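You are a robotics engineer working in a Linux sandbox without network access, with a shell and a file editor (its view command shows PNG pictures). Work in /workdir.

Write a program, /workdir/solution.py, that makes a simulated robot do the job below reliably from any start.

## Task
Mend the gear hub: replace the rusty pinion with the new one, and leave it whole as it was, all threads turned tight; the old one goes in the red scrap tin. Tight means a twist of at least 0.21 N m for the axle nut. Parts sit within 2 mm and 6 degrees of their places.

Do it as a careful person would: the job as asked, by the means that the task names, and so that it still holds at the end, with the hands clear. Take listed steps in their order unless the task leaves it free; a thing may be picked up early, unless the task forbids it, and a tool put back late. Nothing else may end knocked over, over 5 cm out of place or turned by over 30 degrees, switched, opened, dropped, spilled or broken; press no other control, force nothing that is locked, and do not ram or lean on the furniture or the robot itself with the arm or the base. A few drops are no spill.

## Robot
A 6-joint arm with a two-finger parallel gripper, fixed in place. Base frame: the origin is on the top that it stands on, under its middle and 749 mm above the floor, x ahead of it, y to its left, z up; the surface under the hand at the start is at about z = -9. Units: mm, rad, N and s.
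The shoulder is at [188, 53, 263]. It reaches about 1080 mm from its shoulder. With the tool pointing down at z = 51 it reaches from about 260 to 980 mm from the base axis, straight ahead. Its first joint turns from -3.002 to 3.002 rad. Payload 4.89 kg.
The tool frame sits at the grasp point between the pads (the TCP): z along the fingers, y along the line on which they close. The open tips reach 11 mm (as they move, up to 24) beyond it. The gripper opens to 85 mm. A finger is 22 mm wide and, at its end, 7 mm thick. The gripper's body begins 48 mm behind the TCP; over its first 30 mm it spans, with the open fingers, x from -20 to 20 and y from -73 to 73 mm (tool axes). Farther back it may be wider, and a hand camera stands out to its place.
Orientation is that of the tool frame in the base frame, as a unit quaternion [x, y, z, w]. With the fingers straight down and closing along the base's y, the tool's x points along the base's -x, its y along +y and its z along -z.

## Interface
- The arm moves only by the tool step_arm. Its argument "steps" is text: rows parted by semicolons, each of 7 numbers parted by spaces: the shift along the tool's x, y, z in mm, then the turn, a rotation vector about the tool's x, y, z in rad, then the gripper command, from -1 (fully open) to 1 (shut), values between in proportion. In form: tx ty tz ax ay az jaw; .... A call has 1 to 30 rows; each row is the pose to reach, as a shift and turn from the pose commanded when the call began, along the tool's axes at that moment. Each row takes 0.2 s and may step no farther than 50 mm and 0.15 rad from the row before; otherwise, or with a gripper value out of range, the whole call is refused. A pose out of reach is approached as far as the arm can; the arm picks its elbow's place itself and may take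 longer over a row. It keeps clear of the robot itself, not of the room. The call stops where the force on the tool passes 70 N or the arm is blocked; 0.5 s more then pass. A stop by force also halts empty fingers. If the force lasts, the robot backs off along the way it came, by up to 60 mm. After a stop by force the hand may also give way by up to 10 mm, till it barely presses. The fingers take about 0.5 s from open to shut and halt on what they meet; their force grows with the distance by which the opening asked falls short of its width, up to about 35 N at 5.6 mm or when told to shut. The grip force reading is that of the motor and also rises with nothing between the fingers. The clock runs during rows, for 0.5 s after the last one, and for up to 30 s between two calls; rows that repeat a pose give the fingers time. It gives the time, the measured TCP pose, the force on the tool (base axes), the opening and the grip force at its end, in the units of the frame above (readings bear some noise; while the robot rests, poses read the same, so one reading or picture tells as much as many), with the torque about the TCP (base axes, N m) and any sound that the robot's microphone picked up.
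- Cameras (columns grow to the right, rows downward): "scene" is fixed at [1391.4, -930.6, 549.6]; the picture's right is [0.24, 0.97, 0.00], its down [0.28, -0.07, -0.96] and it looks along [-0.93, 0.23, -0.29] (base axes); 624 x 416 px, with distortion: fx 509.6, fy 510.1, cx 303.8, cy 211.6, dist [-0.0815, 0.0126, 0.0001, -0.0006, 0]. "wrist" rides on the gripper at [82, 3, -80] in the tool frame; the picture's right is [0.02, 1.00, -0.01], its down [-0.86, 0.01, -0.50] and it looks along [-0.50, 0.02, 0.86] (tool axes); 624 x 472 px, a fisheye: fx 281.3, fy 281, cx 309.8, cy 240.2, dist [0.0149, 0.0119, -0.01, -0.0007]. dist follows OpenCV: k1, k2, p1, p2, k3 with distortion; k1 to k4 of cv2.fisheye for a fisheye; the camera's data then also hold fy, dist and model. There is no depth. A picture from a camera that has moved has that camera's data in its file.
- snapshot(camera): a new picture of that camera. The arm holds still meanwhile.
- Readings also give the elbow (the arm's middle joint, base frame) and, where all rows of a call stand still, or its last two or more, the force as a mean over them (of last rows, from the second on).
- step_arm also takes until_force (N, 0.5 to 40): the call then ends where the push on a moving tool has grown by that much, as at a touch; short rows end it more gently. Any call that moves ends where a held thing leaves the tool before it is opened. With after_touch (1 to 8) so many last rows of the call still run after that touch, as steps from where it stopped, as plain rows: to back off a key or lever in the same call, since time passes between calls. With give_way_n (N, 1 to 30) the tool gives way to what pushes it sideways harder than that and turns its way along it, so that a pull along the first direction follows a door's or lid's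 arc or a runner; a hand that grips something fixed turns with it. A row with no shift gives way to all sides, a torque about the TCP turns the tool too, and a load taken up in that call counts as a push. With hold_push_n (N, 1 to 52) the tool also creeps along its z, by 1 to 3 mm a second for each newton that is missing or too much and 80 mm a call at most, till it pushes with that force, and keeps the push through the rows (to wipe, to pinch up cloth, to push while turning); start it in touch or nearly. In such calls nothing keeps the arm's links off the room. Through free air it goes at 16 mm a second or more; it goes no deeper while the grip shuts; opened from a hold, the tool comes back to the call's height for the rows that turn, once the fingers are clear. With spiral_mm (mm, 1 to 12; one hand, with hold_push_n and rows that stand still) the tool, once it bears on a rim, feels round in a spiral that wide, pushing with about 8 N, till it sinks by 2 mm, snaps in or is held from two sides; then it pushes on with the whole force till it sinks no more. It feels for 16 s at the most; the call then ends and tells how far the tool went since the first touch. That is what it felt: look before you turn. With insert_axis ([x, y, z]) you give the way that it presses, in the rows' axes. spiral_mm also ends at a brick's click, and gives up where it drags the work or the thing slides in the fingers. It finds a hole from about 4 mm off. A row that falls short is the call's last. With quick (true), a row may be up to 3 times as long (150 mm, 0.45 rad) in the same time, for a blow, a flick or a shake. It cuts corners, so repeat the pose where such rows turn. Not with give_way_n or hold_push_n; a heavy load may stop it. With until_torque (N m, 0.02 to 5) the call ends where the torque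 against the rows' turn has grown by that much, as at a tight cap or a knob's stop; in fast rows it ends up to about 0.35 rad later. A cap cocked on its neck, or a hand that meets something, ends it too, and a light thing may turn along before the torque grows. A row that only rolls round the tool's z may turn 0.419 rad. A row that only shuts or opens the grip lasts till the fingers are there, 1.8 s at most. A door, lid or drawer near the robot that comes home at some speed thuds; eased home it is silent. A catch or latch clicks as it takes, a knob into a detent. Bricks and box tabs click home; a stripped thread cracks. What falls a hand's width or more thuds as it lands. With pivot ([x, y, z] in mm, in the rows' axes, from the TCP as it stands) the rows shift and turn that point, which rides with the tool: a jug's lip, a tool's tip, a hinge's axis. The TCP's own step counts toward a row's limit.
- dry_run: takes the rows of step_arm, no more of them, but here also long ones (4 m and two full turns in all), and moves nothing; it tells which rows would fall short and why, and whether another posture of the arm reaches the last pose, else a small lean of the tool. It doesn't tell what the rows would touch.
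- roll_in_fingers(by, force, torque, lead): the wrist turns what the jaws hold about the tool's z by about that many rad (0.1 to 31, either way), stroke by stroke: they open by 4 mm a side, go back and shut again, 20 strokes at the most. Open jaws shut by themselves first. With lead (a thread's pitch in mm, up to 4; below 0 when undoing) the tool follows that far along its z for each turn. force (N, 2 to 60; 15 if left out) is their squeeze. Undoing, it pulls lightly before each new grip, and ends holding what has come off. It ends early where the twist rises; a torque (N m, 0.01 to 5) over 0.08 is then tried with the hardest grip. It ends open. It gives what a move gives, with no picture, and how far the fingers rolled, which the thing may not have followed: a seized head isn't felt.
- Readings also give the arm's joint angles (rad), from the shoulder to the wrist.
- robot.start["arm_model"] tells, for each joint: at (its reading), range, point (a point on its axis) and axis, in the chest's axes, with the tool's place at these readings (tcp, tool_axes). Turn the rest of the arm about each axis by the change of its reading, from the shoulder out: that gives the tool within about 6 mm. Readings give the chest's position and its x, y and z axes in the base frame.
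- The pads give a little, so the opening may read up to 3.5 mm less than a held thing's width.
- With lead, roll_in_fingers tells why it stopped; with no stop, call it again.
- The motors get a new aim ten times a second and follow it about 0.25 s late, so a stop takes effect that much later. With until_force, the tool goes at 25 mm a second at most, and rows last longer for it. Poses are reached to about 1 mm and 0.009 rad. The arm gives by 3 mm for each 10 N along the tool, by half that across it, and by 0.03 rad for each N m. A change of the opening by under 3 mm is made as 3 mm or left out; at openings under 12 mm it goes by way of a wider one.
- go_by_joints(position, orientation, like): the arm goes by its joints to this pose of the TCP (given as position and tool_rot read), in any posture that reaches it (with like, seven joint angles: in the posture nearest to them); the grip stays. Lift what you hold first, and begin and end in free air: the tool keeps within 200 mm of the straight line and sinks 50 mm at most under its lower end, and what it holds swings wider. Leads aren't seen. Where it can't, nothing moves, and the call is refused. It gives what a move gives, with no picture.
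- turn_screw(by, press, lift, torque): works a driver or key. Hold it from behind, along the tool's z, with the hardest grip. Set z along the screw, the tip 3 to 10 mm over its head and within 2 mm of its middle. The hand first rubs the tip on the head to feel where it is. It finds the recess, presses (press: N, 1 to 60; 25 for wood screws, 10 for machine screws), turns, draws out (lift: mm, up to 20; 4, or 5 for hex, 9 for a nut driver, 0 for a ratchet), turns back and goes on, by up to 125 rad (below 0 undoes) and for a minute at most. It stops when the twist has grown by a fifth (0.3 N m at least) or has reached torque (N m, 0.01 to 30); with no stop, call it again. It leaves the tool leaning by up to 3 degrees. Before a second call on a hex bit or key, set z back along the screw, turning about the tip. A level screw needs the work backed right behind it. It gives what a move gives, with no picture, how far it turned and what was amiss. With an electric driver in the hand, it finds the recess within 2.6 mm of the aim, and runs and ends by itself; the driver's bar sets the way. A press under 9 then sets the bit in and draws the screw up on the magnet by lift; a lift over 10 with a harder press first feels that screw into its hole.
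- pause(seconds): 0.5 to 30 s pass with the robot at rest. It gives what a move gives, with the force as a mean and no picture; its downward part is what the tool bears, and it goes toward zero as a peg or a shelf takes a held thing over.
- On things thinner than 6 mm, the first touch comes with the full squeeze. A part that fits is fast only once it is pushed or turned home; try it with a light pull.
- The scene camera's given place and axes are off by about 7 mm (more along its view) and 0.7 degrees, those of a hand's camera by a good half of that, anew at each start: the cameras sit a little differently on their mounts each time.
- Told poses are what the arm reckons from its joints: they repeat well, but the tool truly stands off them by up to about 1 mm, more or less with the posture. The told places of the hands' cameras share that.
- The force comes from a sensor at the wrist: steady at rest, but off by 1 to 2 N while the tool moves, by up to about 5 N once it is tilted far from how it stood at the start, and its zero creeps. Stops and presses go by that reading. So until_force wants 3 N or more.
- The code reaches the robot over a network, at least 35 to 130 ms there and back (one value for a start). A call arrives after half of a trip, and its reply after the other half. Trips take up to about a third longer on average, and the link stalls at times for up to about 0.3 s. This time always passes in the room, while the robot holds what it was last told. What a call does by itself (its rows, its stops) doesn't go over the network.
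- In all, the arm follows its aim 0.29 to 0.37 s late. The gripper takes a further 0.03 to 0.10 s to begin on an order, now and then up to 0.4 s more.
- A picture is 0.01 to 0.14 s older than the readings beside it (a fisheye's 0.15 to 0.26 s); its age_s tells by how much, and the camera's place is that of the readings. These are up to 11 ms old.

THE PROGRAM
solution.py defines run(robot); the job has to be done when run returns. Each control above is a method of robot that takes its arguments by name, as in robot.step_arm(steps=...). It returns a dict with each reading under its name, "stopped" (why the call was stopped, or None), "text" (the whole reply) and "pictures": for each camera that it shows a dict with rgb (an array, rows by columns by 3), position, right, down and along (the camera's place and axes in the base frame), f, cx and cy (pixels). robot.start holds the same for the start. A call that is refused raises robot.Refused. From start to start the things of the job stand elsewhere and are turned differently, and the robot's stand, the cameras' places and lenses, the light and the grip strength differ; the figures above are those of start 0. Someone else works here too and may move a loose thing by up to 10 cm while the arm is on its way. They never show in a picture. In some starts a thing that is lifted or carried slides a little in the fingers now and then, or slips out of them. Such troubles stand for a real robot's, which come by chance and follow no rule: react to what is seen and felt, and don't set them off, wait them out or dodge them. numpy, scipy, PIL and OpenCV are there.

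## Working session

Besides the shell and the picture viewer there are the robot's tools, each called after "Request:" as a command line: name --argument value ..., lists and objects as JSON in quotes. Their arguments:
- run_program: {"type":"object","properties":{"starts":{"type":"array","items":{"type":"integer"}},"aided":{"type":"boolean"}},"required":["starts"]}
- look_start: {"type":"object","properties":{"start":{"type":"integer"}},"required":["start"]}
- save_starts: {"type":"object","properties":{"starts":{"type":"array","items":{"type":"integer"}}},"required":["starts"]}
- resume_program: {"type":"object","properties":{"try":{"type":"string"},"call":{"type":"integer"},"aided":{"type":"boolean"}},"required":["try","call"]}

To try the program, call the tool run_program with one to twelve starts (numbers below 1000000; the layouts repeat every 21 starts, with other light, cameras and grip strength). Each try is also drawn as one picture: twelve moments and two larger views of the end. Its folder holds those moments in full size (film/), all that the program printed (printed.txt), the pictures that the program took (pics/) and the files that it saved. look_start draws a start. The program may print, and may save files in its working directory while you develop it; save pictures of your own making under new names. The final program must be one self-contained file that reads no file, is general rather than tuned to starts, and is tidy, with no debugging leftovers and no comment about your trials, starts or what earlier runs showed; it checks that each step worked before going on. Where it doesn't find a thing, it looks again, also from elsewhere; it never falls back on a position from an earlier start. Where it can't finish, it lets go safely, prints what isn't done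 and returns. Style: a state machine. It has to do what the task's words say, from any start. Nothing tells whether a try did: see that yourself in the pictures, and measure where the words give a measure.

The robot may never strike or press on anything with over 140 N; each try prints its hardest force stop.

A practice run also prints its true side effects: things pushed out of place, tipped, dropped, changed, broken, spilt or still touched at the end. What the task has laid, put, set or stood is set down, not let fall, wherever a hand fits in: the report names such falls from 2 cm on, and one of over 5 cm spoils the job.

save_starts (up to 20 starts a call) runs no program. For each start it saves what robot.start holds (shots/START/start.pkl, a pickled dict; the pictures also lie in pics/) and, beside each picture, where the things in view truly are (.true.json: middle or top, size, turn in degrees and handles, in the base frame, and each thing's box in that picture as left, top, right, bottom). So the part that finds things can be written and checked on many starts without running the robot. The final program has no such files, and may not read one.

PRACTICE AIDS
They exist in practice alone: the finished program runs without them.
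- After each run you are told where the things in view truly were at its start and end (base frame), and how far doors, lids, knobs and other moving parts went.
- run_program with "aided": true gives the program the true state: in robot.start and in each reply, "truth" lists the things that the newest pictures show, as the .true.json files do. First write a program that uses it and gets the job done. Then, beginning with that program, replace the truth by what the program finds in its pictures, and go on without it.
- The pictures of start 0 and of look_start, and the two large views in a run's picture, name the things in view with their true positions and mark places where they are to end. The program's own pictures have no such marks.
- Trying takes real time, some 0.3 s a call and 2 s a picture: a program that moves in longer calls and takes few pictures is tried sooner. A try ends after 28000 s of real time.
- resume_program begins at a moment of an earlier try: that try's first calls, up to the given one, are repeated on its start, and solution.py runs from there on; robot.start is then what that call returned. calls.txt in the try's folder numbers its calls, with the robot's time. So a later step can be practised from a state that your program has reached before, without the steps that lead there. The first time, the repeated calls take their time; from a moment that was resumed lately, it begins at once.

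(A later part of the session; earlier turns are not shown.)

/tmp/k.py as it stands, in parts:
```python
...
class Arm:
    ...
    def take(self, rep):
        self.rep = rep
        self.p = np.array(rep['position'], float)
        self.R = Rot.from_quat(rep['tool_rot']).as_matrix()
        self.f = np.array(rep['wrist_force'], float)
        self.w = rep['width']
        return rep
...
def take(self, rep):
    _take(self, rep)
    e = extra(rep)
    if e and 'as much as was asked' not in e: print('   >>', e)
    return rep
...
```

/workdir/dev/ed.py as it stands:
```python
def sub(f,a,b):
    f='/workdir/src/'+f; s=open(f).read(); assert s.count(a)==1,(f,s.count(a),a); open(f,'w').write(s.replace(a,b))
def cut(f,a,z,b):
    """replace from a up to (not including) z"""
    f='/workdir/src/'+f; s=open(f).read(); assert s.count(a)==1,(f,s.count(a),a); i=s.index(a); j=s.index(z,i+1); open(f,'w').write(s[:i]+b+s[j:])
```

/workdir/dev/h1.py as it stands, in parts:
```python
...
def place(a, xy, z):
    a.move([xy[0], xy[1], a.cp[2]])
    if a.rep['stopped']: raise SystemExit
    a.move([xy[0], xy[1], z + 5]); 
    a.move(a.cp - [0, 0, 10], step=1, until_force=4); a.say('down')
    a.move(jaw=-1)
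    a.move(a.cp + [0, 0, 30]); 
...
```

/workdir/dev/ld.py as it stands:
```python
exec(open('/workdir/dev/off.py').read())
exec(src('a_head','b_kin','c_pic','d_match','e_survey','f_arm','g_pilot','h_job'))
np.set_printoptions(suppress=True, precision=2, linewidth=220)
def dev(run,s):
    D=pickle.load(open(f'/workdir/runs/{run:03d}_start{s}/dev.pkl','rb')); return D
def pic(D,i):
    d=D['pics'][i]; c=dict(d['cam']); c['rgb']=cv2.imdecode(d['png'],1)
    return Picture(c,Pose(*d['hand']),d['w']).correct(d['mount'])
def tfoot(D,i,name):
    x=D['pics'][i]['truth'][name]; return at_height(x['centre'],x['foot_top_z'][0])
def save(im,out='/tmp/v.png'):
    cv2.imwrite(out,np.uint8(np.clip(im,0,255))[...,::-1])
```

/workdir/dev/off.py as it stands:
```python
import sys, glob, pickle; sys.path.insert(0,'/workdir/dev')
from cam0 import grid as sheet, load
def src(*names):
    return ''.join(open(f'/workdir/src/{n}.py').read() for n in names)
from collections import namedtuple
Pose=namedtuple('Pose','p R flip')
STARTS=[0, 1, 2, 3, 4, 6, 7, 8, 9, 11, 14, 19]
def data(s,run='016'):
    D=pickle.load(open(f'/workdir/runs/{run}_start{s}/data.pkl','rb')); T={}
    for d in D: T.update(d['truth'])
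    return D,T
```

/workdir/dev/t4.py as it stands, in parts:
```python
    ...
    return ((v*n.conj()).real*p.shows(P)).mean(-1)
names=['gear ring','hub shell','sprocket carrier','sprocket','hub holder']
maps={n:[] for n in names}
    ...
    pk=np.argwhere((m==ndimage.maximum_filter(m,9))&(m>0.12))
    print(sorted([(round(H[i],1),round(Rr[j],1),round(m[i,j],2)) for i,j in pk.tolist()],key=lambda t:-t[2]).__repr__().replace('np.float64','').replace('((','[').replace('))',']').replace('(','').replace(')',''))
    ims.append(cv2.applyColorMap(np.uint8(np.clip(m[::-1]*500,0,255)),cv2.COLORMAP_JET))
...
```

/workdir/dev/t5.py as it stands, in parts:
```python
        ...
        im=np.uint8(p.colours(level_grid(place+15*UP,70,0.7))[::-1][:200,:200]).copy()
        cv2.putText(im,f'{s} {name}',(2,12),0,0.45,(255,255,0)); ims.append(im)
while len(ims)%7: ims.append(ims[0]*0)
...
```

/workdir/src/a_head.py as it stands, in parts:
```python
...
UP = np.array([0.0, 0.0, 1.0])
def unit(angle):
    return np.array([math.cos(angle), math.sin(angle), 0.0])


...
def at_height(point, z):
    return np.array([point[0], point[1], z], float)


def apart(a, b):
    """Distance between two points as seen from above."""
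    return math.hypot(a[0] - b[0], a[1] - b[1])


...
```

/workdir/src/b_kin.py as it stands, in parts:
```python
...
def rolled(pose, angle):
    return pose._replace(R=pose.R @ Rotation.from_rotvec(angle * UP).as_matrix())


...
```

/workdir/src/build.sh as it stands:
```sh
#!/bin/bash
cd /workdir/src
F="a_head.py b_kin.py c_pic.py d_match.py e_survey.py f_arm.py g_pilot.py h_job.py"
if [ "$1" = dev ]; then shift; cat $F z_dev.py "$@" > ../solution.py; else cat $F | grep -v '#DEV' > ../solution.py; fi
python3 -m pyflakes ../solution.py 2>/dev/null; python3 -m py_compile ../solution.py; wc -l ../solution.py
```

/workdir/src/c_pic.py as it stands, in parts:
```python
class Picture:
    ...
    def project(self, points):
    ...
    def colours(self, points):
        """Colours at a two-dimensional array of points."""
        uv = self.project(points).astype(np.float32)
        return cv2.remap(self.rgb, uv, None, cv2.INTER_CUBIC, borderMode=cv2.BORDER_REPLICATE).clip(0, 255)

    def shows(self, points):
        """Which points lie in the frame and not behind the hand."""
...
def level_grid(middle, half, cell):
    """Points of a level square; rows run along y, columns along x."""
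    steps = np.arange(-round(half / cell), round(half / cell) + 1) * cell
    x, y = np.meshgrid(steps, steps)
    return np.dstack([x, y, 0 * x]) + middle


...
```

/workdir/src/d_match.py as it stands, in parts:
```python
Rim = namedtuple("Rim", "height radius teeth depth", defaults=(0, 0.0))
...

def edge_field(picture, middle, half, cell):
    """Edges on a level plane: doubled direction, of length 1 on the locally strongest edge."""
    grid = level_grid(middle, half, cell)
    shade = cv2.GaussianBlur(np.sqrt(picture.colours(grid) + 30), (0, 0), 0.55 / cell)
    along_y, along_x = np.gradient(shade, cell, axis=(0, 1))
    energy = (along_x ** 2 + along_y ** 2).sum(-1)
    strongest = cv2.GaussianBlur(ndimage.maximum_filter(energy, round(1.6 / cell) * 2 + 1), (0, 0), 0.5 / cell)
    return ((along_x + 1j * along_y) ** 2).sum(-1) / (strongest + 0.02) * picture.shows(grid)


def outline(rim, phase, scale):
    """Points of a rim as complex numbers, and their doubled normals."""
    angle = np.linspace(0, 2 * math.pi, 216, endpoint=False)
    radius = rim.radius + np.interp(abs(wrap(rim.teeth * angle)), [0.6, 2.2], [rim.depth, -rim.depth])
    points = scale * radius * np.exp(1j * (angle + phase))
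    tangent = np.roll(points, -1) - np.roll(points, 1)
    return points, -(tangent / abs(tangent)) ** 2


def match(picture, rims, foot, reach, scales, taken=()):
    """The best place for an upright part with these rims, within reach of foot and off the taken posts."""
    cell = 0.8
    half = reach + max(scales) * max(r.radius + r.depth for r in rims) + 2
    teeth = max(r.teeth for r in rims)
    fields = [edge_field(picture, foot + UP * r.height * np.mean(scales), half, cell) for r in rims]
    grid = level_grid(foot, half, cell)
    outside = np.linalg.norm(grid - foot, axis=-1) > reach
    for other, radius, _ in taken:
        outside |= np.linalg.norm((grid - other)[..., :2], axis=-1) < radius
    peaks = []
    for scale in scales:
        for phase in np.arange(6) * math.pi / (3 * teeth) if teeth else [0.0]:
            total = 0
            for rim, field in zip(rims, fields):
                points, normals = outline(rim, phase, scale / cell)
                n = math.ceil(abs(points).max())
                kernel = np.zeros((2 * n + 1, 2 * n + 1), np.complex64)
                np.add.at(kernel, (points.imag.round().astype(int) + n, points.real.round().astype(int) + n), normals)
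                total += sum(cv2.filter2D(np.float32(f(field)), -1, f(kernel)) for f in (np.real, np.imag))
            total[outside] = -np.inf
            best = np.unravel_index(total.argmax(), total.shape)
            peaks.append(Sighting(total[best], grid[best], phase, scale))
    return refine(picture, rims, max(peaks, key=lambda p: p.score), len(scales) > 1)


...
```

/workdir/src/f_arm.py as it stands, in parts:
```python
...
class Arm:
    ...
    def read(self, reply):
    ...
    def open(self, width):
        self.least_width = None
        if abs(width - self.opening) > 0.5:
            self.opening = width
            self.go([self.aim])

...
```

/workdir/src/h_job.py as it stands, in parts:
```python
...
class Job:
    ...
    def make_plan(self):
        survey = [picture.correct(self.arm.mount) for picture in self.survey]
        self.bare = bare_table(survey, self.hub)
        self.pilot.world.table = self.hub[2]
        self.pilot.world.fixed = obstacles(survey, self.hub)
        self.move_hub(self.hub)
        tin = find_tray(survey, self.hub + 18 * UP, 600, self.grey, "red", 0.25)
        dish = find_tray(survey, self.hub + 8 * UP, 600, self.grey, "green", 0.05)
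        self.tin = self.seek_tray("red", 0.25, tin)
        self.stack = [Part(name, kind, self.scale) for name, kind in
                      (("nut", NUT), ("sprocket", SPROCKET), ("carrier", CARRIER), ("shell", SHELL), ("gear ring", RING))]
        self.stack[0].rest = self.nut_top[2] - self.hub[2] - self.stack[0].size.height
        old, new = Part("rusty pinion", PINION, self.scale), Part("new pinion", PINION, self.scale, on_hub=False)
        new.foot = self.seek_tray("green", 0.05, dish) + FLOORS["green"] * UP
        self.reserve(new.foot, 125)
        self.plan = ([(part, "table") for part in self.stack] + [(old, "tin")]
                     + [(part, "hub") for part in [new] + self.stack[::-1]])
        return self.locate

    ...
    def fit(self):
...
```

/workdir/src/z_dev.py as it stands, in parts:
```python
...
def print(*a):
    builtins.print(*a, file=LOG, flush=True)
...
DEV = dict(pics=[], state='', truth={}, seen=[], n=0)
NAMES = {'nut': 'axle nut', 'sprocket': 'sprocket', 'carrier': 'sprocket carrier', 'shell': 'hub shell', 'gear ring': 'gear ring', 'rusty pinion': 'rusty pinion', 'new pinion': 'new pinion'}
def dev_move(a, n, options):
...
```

View /tmp/v.png

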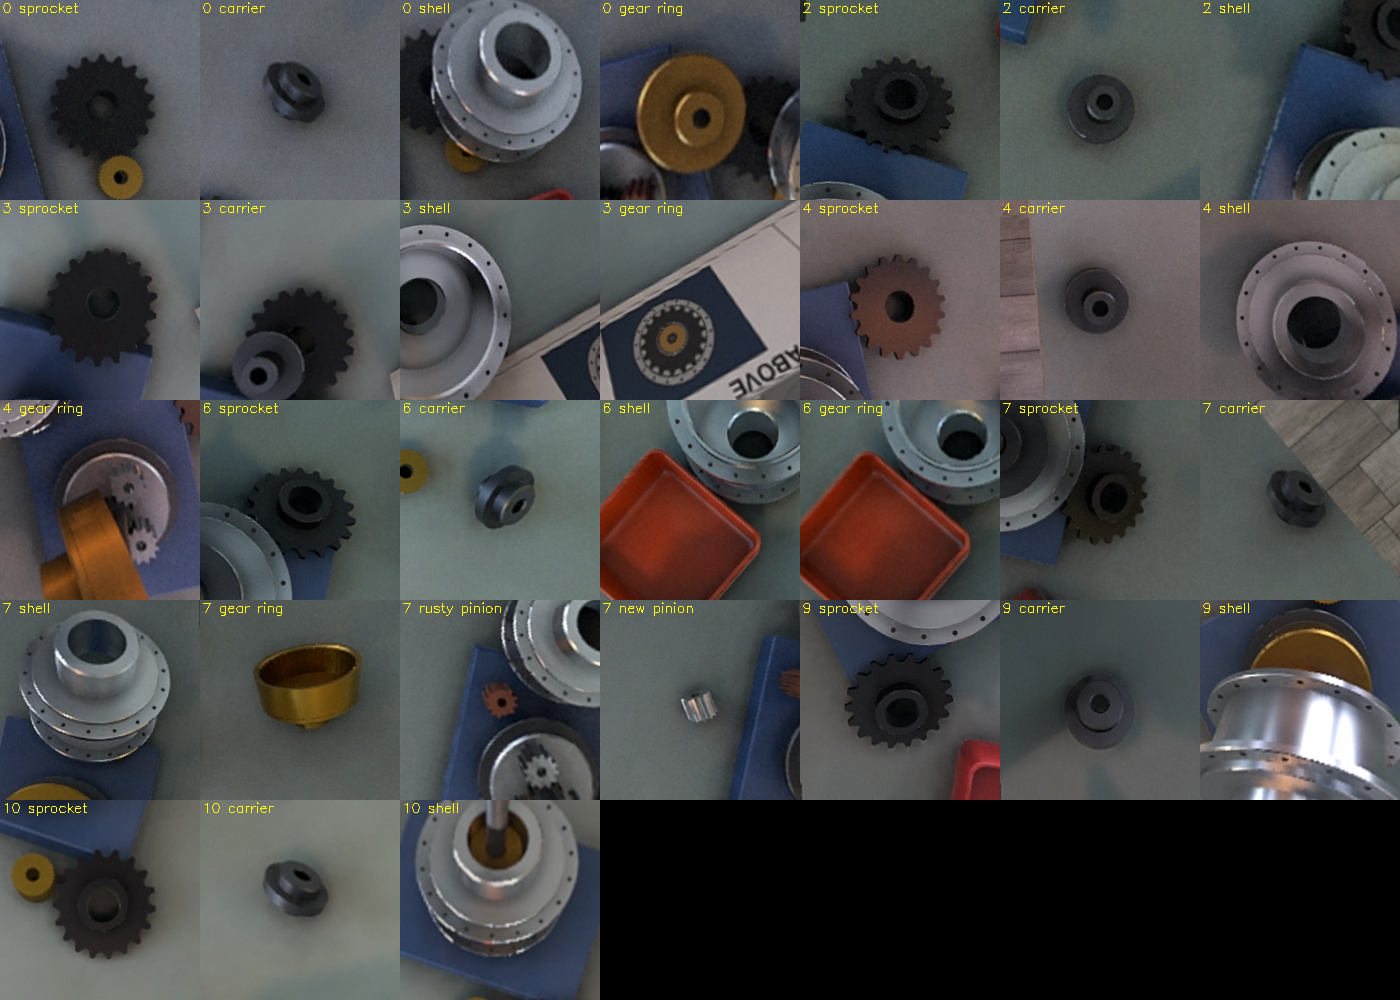

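```bash
cd /workdir/src && cat > d_shape.py <<'E'
Tier = namedtuple("Tier", "bottom top radius teeth depth", defaults=(0, 0.0))
Lie = namedtuple("Lie", "score middle R")


def oriented_edges(picture, blur):
    """The edges of the whole picture, in the form that edge_field gives."""
    return edges_of(cv2.GaussianBlur(np.sqrt(picture.rgb + 30), (0, 0), blur), 0.55 / blur).astype(np.complex64)


class Shape:
    """A part as a stack of round tiers with a bore, about its middle and with its axis along z."""

    def __init__(self, tiers, bores, scale):
        height = max(tier.top for tier in tiers)
        self.scale, self.teeth = scale, tiers[0].teeth
        self.tiers = scale * (np.array(tiers)[:, :3] - [height / 2, height / 2, 0])
        self.radius = self.tiers[:, 2].max()
        self.rims = [Rim(z - height / 2, *tier[2:]) for tier in tiers for z in tier[:2]
                     if not any(other.bottom <= z <= other.top and other.radius > tier.radius for other in tiers)]
        self.rims += [Rim(-height / 2, bores[0]), Rim(height / 2, bores[1])]
        self.smooth, self.toothed = self.rim_pieces(False), self.rim_pieces(True)

    def rim_pieces(self, toothed):
        """The rims cut into short pieces: their middles and their runs."""
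        middles, runs = [], []
        for rim in self.rims:
            flat = outline(rim._replace(depth=rim.depth * toothed), 0, self.scale)[0]
            flat = flat[::1 if toothed and rim.teeth else 4 if toothed else 8]
            loop = np.c_[flat.real, flat.imag, np.full(len(flat), rim.height * self.scale)]
            runs.append(np.roll(loop, -1, axis=0) - loop)
            middles.append(loop + runs[-1] / 2)
        return np.vstack(middles), np.vstack(runs)

    def depth(self, tilt):
        """How far the part reaches below its middle at this tilt."""
        return (self.tiers[:, 2:] * abs(math.sin(tilt)) - self.tiers[:, :2] * math.cos(tilt)).max()

    def drawn(self, picture, middle, R, pieces):
        """The pieces of rims and flanks that the picture shows: their pixels, and doubled normals as long as they."""
        points, runs = pieces
        eye = R.T @ (picture.place - middle)
        for (bottom, top, radius), side in product(self.tiers, (1, -1)):
            if math.hypot(*eye[:2]) > radius:
                flank = radius * unit(math.atan2(eye[1], eye[0]) + side * math.acos(radius / math.hypot(*eye[:2])))
                points = np.vstack([points, flank + np.outer(np.linspace(bottom, top, 9)[1::2], UP)])
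                runs = np.vstack([runs] + [(top - bottom) / 4 * UP] * 4)
        rays = eye - points
        nearest = -(points * rays)[:, :2].sum(1) / ((rays * rays)[:, :2].sum(1) + 1e-9)
        shown = picture.shows(middle + points @ R.T)
        for bottom, top, radius in self.tiers + [0.05, -0.05, -0.3]:
            enter, leave = np.sort(([[bottom], [top]] - points[:, 2]) / (rays[:, 2] + 1e-9), axis=0).clip(0, 1)
            shown &= (enter == leave) | (np.hypot(*(points + nearest.clip(enter, leave)[:, None] * rays).T[:2]) > radius)
        a, b = (picture.project(middle + (points + end * runs)[shown] @ R.T) @ [1, 1j] for end in (-0.5, 0.5))
        girth = 2 * math.pi * self.radius * picture.lens["f"] / np.linalg.norm(eye)
        return (a + b) / 2, -(b - a) ** 2 / (abs(b - a) + 1e-9) / girth


def rough_lies(pictures, fields, shape, places):
    """For each of many tilts, the best of these places for the part's lowest point."""
    lies = []
    for tilt in np.radians([0, 10, 20, 32, 45, 60, 75, 90, 105, 122, 138, 150, 160, 170, 180]):
        middles = places + shape.depth(tilt) * UP
        shifts = [(p.project(middles) - p.project(middles.mean(0))).round().astype(int) for p in pictures]
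        for heading in np.linspace(0, 2 * math.pi, max(1, round(32 * math.sin(tilt))), endpoint=False):
            R, scores = Rotation.from_euler("ZY", [heading, tilt]).as_matrix(), 0
            for picture, field, shift in zip(pictures, fields, shifts):
                pixels, normals = shape.drawn(picture, middles.mean(0), R, shape.smooth)
                first = (pixels.imag.round() * field.shape[1] + pixels.real.round()).astype(int)
                found = field.take(first + (shift @ [1, field.shape[1]])[:, None], mode="clip")
                scores += (found @ normals.conj().astype(np.complex64)).real - 0.2 * abs(normals).sum()
            lies.append(Lie(scores.max(), middles[scores.argmax()], R))
    return lies


def fit_lie(pictures, fields, shape, rough, pieces, stride, rounds):
    """Shift and turn the part, in ever shorter strides, until its edges lie on those of the pictures."""
    def rated(middle, R):
        score = 0
        for picture, field in zip(pictures, fields):
            pixels, normals = shape.drawn(picture, middle, R, pieces)
            found = ndimage.map_coordinates(field, [pixels.imag, pixels.real], order=1)
            score += (found @ normals.conj()).real - 0.2 * abs(normals).sum()
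        return Lie(score / len(pictures), middle, R)

    best = rated(rough.middle, rough.R)
    for _ in range(rounds):
        before = best
        for move in np.vstack([np.eye(6), -np.eye(6)]) * stride:
            moved = rated(best.middle + move[:3], best.R @ Rotation.from_rotvec(1.5 * move[3:] / shape.radius).as_matrix())
            best = max(best, moved, key=by_score)
        stride /= 2 if best is before else 1
    return best


def find_lie(pictures, shape, place, reach, floors, taken=()):
    """How the part lies, within reach of place, on one of the floors and with its middle off the taken points."""
    blur = shape.radius / 12
    coarse, fine = ([oriented_edges(picture, b) for picture in pictures] for b in (max(1.2, blur), 0.8))
    places = level_grid(at_height(place, 0), reach, max(1.2, blur)).reshape(-1, 3)
    places = places[np.linalg.norm(places - at_height(place, 0), axis=1) <= reach]
    lies = [lie for floor in floors for lie in rough_lies(pictures, coarse, shape, places + floor * UP)]
    distinct = []
    for lie in sorted(lies, key=by_score, reverse=True):
        if all(np.linalg.norm(lie.middle - point) > 10 for point in taken) and len(distinct) < 10:
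            if all(lie.R[:, 2] @ other.R[:, 2] < 0.93 or np.linalg.norm(lie.middle - other.middle) > 8 for other in distinct):
                distinct.append(lie)
    fitted = []
    for lie in distinct:
        lie = fit_lie(pictures, coarse, shape, lie, shape.smooth, blur, 8)
        turns = [rolled(lie, angle) for angle in np.arange(6) * math.pi / 3 / shape.teeth] if shape.teeth else [lie]
        lie = max((fit_lie(pictures, fine, shape, turn, shape.toothed, 0.5, 1) for turn in turns), key=by_score)
        fitted.append(fit_lie(pictures, fine, shape, lie, shape.toothed, 0.5, 8))
    print('lies', [(round(l.score, 2), round(math.degrees(math.acos(l.R[2, 2])))) for l in sorted(fitted, key=by_score, reverse=True)[:6]].__repr__().replace('np.float64', ''))  #DEV
    return max(fitted, key=by_score, default=Lie(0, place, np.eye(3)))


E
python3 - <<'E'
exec(open('/workdir/dev/ed.py').read())
cut('d_match.py','def edge_field(','def outline(','''def by_score(found):
    return found.score


def edges_of(shade, cell):
    """The edges in a blurred image: doubled direction, of length 1 on the locally strongest edge."""
    along_y, along_x = np.gradient(shade, cell, axis=(0, 1))
    energy = (along_x ** 2 + along_y ** 2).sum(-1)
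    strongest = cv2.GaussianBlur(ndimage.maximum_filter(energy, round(1.6 / cell) * 2 + 1), (0, 0), 0.5 / cell)
    return ((along_x + 1j * along_y) ** 2).sum(-1) / (strongest + 0.02)


def edge_field(picture, middle, half, cell):
    """The edges that the picture shows on a level square."""
    grid = level_grid(middle, half, cell)
    return edges_of(cv2.GaussianBlur(np.sqrt(picture.colours(grid) + 30), (0, 0), 0.55 / cell), cell) * picture.shows(grid)


''')
sub('d_match.py','key=lambda p: p.score','key=by_score')
sub('d_shape.py','"""The edges of the whole picture, in the form that edge_field gives."""','"""The edges of the whole picture, pixel by pixel."""')
sub('build.sh','d_match.py','d_match.py d_shape.py')
E
cd ../dev; sed -i "s/'d_match',/'d_match','d_shape',/" ld.py
cat > t6.py <<'E'
import os; os.environ['OMP_NUM_THREADS']='1'; os.environ['OPENBLAS_NUM_THREADS']='1'
exec(open('ld.py').read())
cv2.setNumThreads(1)
SOL={'nut':([Tier(0,12.3,15.17)],(4.7,4.7)),'sprocket':([Tier(0,3,34.2,18,2.4),Tier(3,11,16.8)],(10.8,10.8)),
'carrier':([Tier(0,7,14.3),Tier(7,15,21.8),Tier(15,26,10.2)],(4.8,4.8)),
'shell':([Tier(0,35.5,36.8),Tier(1,3.5,44.9),Tier(29.5,32,44.9),Tier(35.5,52,22.3)],(34,14.8)),
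'gear ring':([Tier(0,22.3,32.9),Tier(22.3,37,14.4)],(29.5,4.8)),'rusty pinion':([Tier(0,16,9.2,12,1.0)],(3,3))}
SOL['new pinion']=SOL['rusty pinion']
NAMES = {'nut': 'axle nut', 'sprocket': 'sprocket', 'carrier': 'sprocket carrier', 'shell': 'hub shell', 'gear ring': 'gear ring', 'rusty pinion': 'rusty pinion', 'new pinion': 'new pinion'}
import io, contextlib
def one(a):
    s,k=a
    D=dev(19,s); _,name,n,place,places,posts=[x for x in D['seen'] if x[0]=='drop'][k]
    P=[pic(D,i) for i in range(n,min(n+4,len(D['pics'])))]
    sh=Shape(*SOL[name],D['scale']); t=time.time()
    x=D['pics'][n]['truth'].get(NAMES[name]); hz=D['hub'][2]
    floors=[hz,hz+17] if apart(place,D['hub'])>40 else hz+np.array([30,42,55,70])
    b=io.StringIO()
    with contextlib.redirect_stdout(b): L=find_lie(P,sh,place,15+0.7*sh.radius,floors)
    txt=f"{s} {name} {time.time()-t:.0f}s {b.getvalue().strip()[5:].replace('(','').replace(')','').replace(', ',' ')} " + (f"true tilt {x['tilt']} d {(L.middle-x['centre']).round(1)}" if x else '')
    im=cv2.resize(np.uint8(P[0].rgb),None,fx=1.5,fy=1.5); px,_=sh.drawn(P[0],L.middle,L.R,sh.toothed)
    for q in px[::2]: cv2.circle(im,(int(q.real*1.5+.75),int(q.imag*1.5+.75)),0,(0,255,0),-1)
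    c=(P[0].project(L.middle)*1.5).astype(int); im=np.pad(im,((100,100),(100,100),(0,0)))[c[1]:c[1]+200,c[0]:c[0]+200].copy()
    cv2.putText(im,f'{s} {name}',(2,12),0,0.45,(255,255,0))
    return txt,im
if __name__=='__main__':
    jobs=[(s,k) for s in (0,2,3,4,6,7,9,10) for k,x in enumerate([x for x in dev(19,s)['seen'] if x[0]=='drop']) if len(sys.argv)<2 or x[1].split()[-1] in sys.argv[1:]]
    from multiprocessing import Pool
    R=Pool(os.cpu_count()).map(one,jobs)
    for t,_ in sorted(R,key=lambda r:r[0].split()[1]): print(t)
    ims=[r[1] for r in R if 'nut' not in r[0]]
    while len(ims)%7: ims.append(ims[0]*0)
    save(np.vstack([np.hstack(ims[k:k+7]) for k in range(0,len(ims),7)]))
E
nproc; time python3 t6.py
```

```text
2
0 carrier 5s [0.76 139 0.76 139 0.76 139 0.76 139 0.47 42 0.47 42] true tilt 137 d [-0.9 -0.4 -0.6]
2 carrier 5s [0.56 2 0.56 1 0.35 177 0.24 174 0.11 21 0.06 153] 
3 carrier 5s [-0.08 59 -0.09 71 -0.1 105 -0.11 106 -0.13 99 -0.14 72] 
4 carrier 5s [0.66 2 0.63 2 0.48 176 0.45 177 0.17 146 0.17 145] true tilt 0 d [ 0.4 -0.  -0.4]
6 carrier 5s [0.7 138 0.7 139 0.14 30 0.14 30 0.14 155 0.11 22] true tilt 137 d [-0.   0.4 -0.8]
7 carrier 5s [0.73 140 0.73 140 0.73 140 0.72 141 0.72 141 0.46 40] true tilt 137 d [ 0.6  0.2 -0.5]
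9 carrier 5s [0.57 139 0.57 139 0.57 139 0.27 42 0.27 42 0.17 25] true tilt 137 d [-0.1 -0.  -0.1]
10 carrier 5s [0.76 139 0.75 138 0.75 138 0.47 41 0.46 40 0.44 30] true tilt 137 d [ 0.  -0.5 -0.4]
0 gear ring 4s [0.61 18 0.61 18 0.61 18 0.44 165 0.44 165 0.43 165] true tilt 19 d [-1.4 -0.7 -1.3]
3 gear ring 4s [0.32 97 0.3 124 0.3 91 0.27 124 0.26 70 0.18 101] 
4 gear ring 5s [0.2 103 0.09 77 0.05 74 0.04 75 -0.01 14 -0.11 67] true tilt 78 d [14.1  5.5 -2.9]
6 gear ring 4s [0.13 95 0.12 112 0.09 129 0.05 112 -0.07 103 -0.08 133] 
7 gear ring 4s [0.57 140 0.5 140 0.44 139 0.27 42 0.23 167 0.17 172] true tilt 139 d [-0.3  1.   0.3]
7 new pinion 5s [0.01 59 -0.05 73 -0.05 92 -0.06 92 -0.06 105 -0.07 121] true tilt 90 d [12.5 -1.9 20.9]
0 nut 3s [0.95 0 0.95 1 0.95 178 0.95 179 0.94 178 0.41 148] true tilt 180 d [-0.2 -0.3 -0.4]
2 nut 3s [0.91 179 0.91 1 0.9 1 0.9 180 0.48 30 0.48 151] 
3 nut 3s [0.96 1 0.96 179 0.6 167 0.53 153 0.53 27 0.4 30] 
4 nut 3s [0.97 179 0.97 1 0.97 179 0.97 179 0.52 154 0.48 28] true tilt 0 d [-0.2  0.2  0.5]
6 nut 3s [0.94 180 0.94 180 0.94 1 0.94 1 0.5 164 0.47 156] true tilt 0 d [-0.3 -0.3 -1.1]
7 nut 3s [0.35 90 0.35 90 0.16 4 0.15 175 0.11 13 0.1 165] true tilt 90 d [ 1.1  0.8 -1.5]
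9 nut 3s [0.76 176 0.76 4 0.76 175 0.76 5 0.75 174 0.71 172] true tilt 0 d [-0.2 -0.8 -0.9]
10 nut 3s [0.92 178 0.92 178 0.92 2 0.92 1 0.92 1 0.91 177] true tilt 180 d [ 0.4 -0.2 -0.2]
7 rusty pinion 5s [0.15 0 0.15 180 0.15 180 0.15 180 0.12 176 0.1 174] true tilt 180 d [ 0.9  0.3 -0.9]
0 shell 5s [1.13 14 1.12 14 0.17 12 0.07 28 0.04 32 -0.03 168] true tilt 14 d [-0.5 -0.   0.4]
2 shell 6s [-0.18 82 -0.19 74 -0.2 80 -0.21 80 -0.25 169 -0.25 76] 
3 shell 6s [0.15 174 0.14 22 0.03 14 0.0 162 -0.06 12 -0.09 19] 
4 shell 6s [0.87 14 0.87 14 0.51 164 0.38 168 -0.01 175 -0.03 8] true tilt 15 d [-0.3 -0.6  0.8]
6 shell 5s [0.71 180 0.69 179 0.41 2 0.41 2 0.05 9 -0.05 20] 
7 shell 6s [0.77 16 0.23 170 0.19 13 0.13 156 0.04 7 -0.12 160] true tilt 17 d [ 0.3  0.5 -0.8]
9 shell 7s [0.63 39 -0.01 148 -0.03 140 -0.04 44 -0.08 23 -0.09 34] true tilt 39 d [ 0.2 -0.5  0.9]
10 shell 8s [0.98 0 0.01 170 0.0 170 -0.01 2 -0.05 20 -0.06 161] true tilt 0 d [-0.1 -0.2 -0.8]
0 sprocket 5s [0.49 180 0.49 179 0.45 179 0.43 179 0.25 1 0.24 178] 
2 sprocket 5s [0.54 15 0.48 165 0.4 164 0.12 170 0.11 172 0.1 173] 
3 sprocket 5s [0.52 167 0.52 167 0.52 167 0.51 167 0.49 167 0.47 166] 
4 sprocket 5s [0.59 169 0.59 169 0.59 169 0.59 169 0.41 167 -0.17 126] true tilt 169 d [ 0.3  0.2 -0.3]
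6 sprocket 5s [0.59 21 0.59 21 0.59 21 0.4 158 0.4 158 0.08 165] true tilt 22 d [ 0.1 -0.7 -0.6]
7 sprocket 5s [0.49 16 0.34 13 0.26 167 0.12 159 0.08 9 0.07 168] true tilt 16 d [ 0.6 -0.2 -0.8]
9 sprocket 6s [0.64 17 0.64 17 0.43 163 0.03 158 -0.04 170 -0.18 170] true tilt 17 d [ 0.2  0.6 -0.8]
10 sprocket 6s [0.72 15 0.68 15 0.5 164 0.49 165 0.48 164 0.43 165] true tilt 15 d [ 0.5 -0.3 -0.6]
real	1m34.281s
user	3m4.156s
sys	0m2.020s
```

View /tmp/v.png

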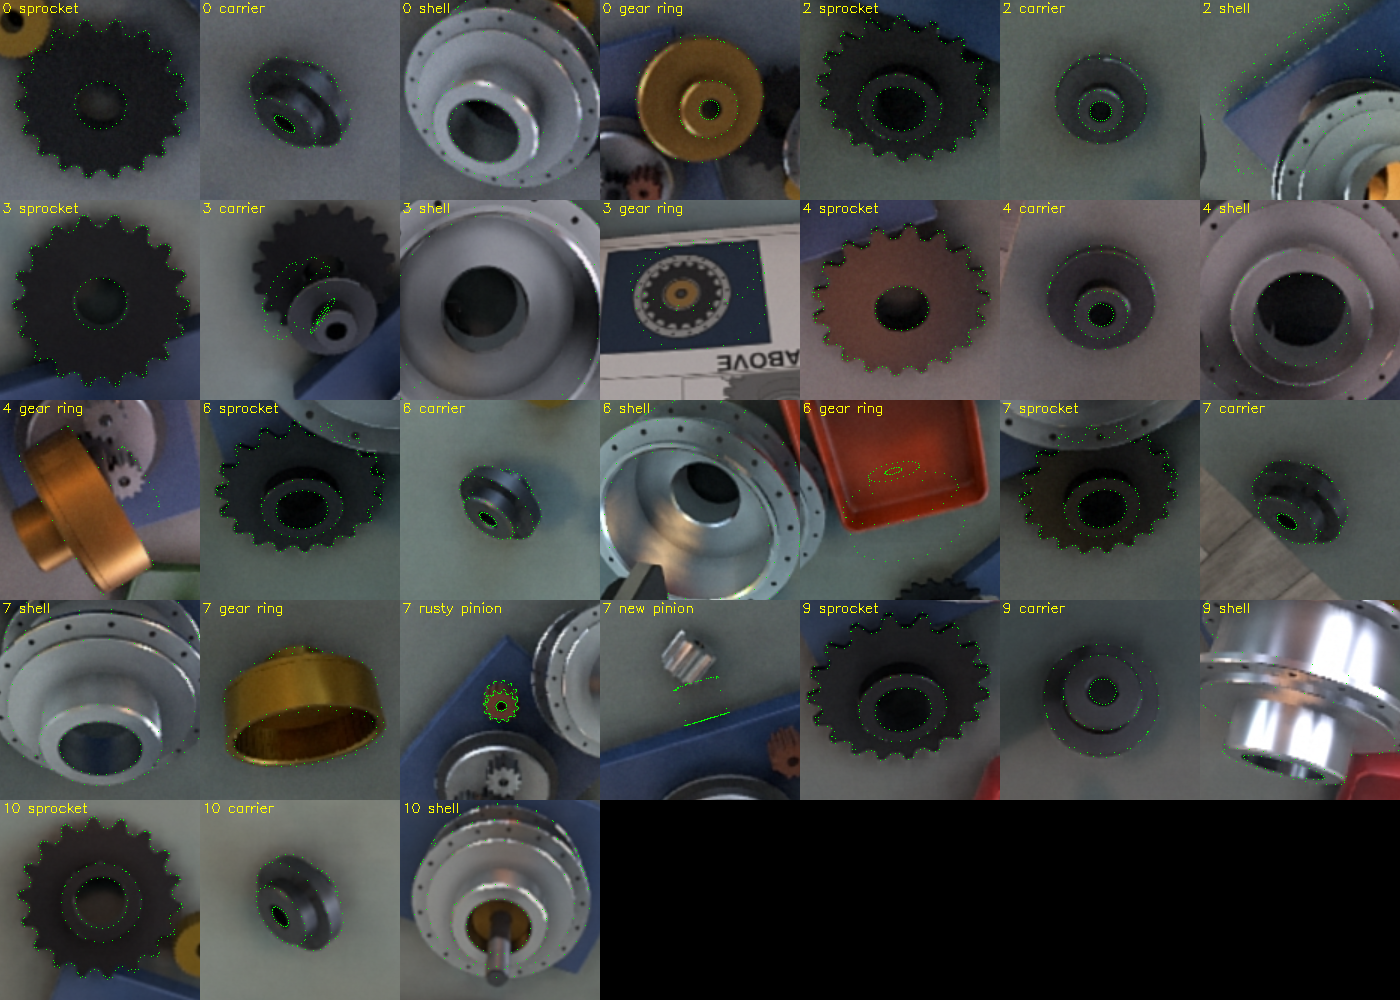

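```bash
cd /workdir/src && python3 - <<'E'
exec(open('/workdir/dev/ed.py').read())
sub('d_shape.py','''            middles.append(loop + runs[-1] / 2)
''','''            middles.append(loop + runs[-1] / 2)
        bottom, top, radius = self.tiers[0]
        for tooth, z in product(range(self.teeth), np.linspace(bottom, top, 9)[1::2]):
            middles.append((radius + 0.5) * unit(2 * math.pi * (tooth + 0.2) / self.teeth) + z * UP)
            runs.append((top - bottom) / 12 * UP)
''')
cut('d_shape.py','    fitted = []\n',"    print('lies'",'''    def fit(lie):
        lie = fit_lie(pictures, coarse, shape, lie, shape.smooth, blur, 8)
        turns = [rolled(lie, angle) for angle in np.arange(6) * math.pi / 3 / shape.teeth] if shape.teeth else [lie]
        lie = max((fit_lie(pictures, fine, shape, turn, shape.toothed, 0.5, 1) for turn in turns), key=by_score)
        return fit_lie(pictures, fine, shape, lie, shape.toothed, 0.5, 10)

    fitted = [fit(lie) for lie in distinct]
    _, middle, R = max(fitted, key=by_score)
    fitted.append(fit(Lie(0, middle + 2 * shape.waist * R[:, 2], R * [1, -1, -1])))
''')
sub('d_shape.py',"max(fitted, key=by_score, default=Lie(0, place, np.eye(3)))","max(fitted, key=by_score)")
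sub('d_shape.py',"        self.rims = [Rim(z","        self.waist = self.tiers[self.tiers[:, 2] == self.radius, :2].mean()\n        self.rims = [Rim(z")
sub('d_shape.py',"            distinct.append(lie)\n","            distinct.append(lie)\n\n")
E
cd ../dev; sed -i 's/15+0.7\*sh.radius/15+sh.radius/' t6.py; python3 t6.py pinion ring shell; python3 - <<'E'
exec(open('ld.py').read())
D=dev(19,7); ims=[]
for x in [x for x in D['seen'] if x[0]=='drop'][-2:]:
    row=[]
    for i in range(x[2],x[2]+4):
        p=pic(D,i); c=p.project(np.array(D['pics'][i]['truth'][x[1]]['centre'])).astype(int)
        row.append(cv2.resize(p.rgb[c[1]-35:c[1]+35,c[0]-35:c[0]+35],None,fx=4,fy=4,interpolation=cv2.INTER_CUBIC)); print(p.place[2])
    ims.append(np.hstack(row))
save(np.vstack(ims))
E
```

```text
0 gear ring 5s [0.61 18 0.61 18 0.61 18 0.44 165 0.44 165 0.44 165] true tilt 19 d [-1.4 -0.7 -1.3]
3 gear ring 5s [0.33 97 0.3 91 0.3 124 0.26 70 0.21 124 0.18 101] 
4 gear ring 6s [0.41 78 0.2 103 0.1 77 0.06 76 0.05 74 -0.01 14] true tilt 78 d [ 0.6  0.1 -0.1]
6 gear ring 5s [0.17 129 0.15 94 0.12 112 0.05 112 0.03 51 -0.04 153] 
7 gear ring 5s [0.58 140 0.5 140 0.45 139 0.4 40 0.27 42 0.23 167] true tilt 139 d [-0.3  1.   0.3]
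7 new pinion 6s [0.09 92 0.08 86 0.04 92 0.01 95 0.01 89 -0.09 68] true tilt 90 d [ 1.4 -0.1 -1.7]
7 rusty pinion 5s [0.14 179 0.14 179 0.13 1 0.13 1 0.13 1 0.13 1] true tilt 180 d [ 0.7  0.3 -0.9]
0 shell 7s [1.13 13 1.13 14 0.88 166 0.18 12 0.07 28 0.04 32] true tilt 14 d [-0.4 -0.   0.5]
2 shell 7s [-0.04 28 -0.1 150 -0.18 82 -0.19 166 -0.19 74 -0.2 80] 
3 shell 7s [0.82 160 0.38 19 0.07 15 0.02 163 0.0 166 -0.07 160] 
4 shell 7s [0.87 14 0.87 14 0.6 164 0.56 167 0.38 168 -0.01 175] true tilt 15 d [-0.3 -0.6  0.8]
6 shell 7s [0.51 179 0.42 2 0.19 26 0.15 9 0.03 7 -0.04 146] 
7 shell 7s [0.77 16 0.53 163 0.23 170 0.19 13 0.13 156 0.06 7] true tilt 17 d [ 0.3  0.5 -0.8]
9 shell 9s [0.63 39 0.34 141 -0.0 148 -0.03 140 -0.04 44 -0.08 23] true tilt 39 d [ 0.1 -0.5  0.9]
10 shell 8s [0.98 0 0.79 180 0.01 170 0.0 170 -0.01 2 -0.05 20] true tilt 0 d [-0.1 -0.2 -0.8]
243.73135201092995
243.52073117791196
243.72532275477332
243.52275719726725
179.12648872375783
179.12792204031857
178.72783292168322
178.51905883843142
```

View /tmp/v.png

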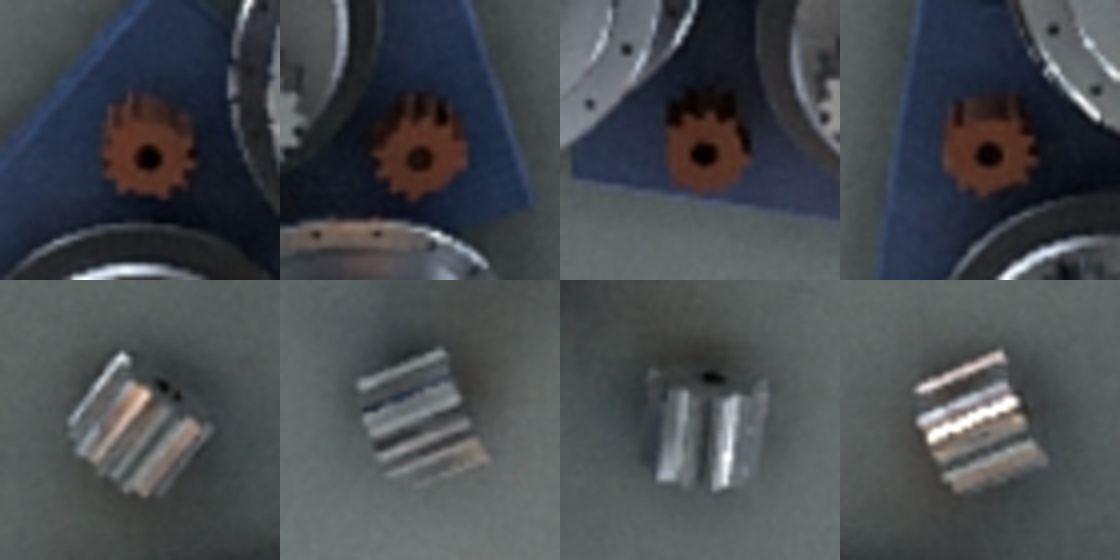

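```bash
cd /workdir/dev; sed -i 's/Tier(0,16,9.2,12,1.0)/Tier(0,16,9.2,12,0.0)/' t6.py; python3 t6.py pinion; sed -i 's/Tier(0,16,9.2,12,0.0)/Tier(0,16,9.2,12,0.3)/' t6.py; python3 t6.py pinion; sed -i 's|(top - bottom) / 12 \* UP|(top - bottom) / 6 * UP|' ../src/d_shape.py;  python3 t6.py pinion sprocket
```

```text
7 new pinion 6s [0.19 86 0.19 93 0.13 92 0.1 84 0.08 100 0.03 67] true tilt 90 d [ 1.6 -0.4 -1.5]
7 rusty pinion 6s [0.43 3 0.43 177 0.43 3 0.43 177 0.42 2 0.42 2] true tilt 180 d [ 0.3  0.2 -0.9]
7 new pinion 6s [0.17 86 0.16 93 0.1 90 0.1 88 0.07 99 0.0 68] true tilt 90 d [ 1.6 -0.4 -1.5]
7 rusty pinion 6s [0.49 180 0.49 180 0.49 178 0.48 1 0.48 1 0.48 1] true tilt 180 d [ 0.8  0.2 -0.9]
7 new pinion 6s [0.31 86 0.3 93 0.23 90 0.18 85 0.16 102 0.14 108] true tilt 90 d [ 1.6 -0.4 -1.6]
7 rusty pinion 6s [0.48 178 0.48 176 0.48 176 0.47 176 0.46 2 0.46 1] true tilt 180 d [ 0.5  0.3 -0.9]
0 sprocket 7s [0.49 180 0.48 179 0.48 180 0.47 180 0.26 1 0.22 2] 
2 sprocket 7s [0.53 15 0.53 15 0.51 15 0.46 165 0.46 165 0.43 165] 
3 sprocket 7s [0.52 167 0.52 167 0.52 167 0.52 167 0.51 167 0.5 166] 
4 sprocket 7s [0.58 169 0.58 169 0.54 169 0.37 11 -0.04 96 -0.11 91] true tilt 169 d [ 0.3  0.2 -0.4]
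6 sprocket 7s [0.57 21 0.57 21 0.4 158 0.37 159 0.13 164 0.11 162] true tilt 22 d [ 0.1 -0.7 -0.6]
7 sprocket 7s [0.48 16 0.45 16 0.33 164 0.33 164 0.32 163 0.31 164] true tilt 16 d [ 0.6 -0.2 -0.7]
9 sprocket 7s [0.63 17 0.62 17 0.48 163 -0.03 165 -0.16 170 -0.2 8] true tilt 17 d [ 0.2  0.5 -0.9]
10 sprocket 7s [0.71 15 0.71 15 0.71 15 0.49 164 0.49 164 0.48 164] true tilt 15 d [ 0.5 -0.3 -0.6]
```

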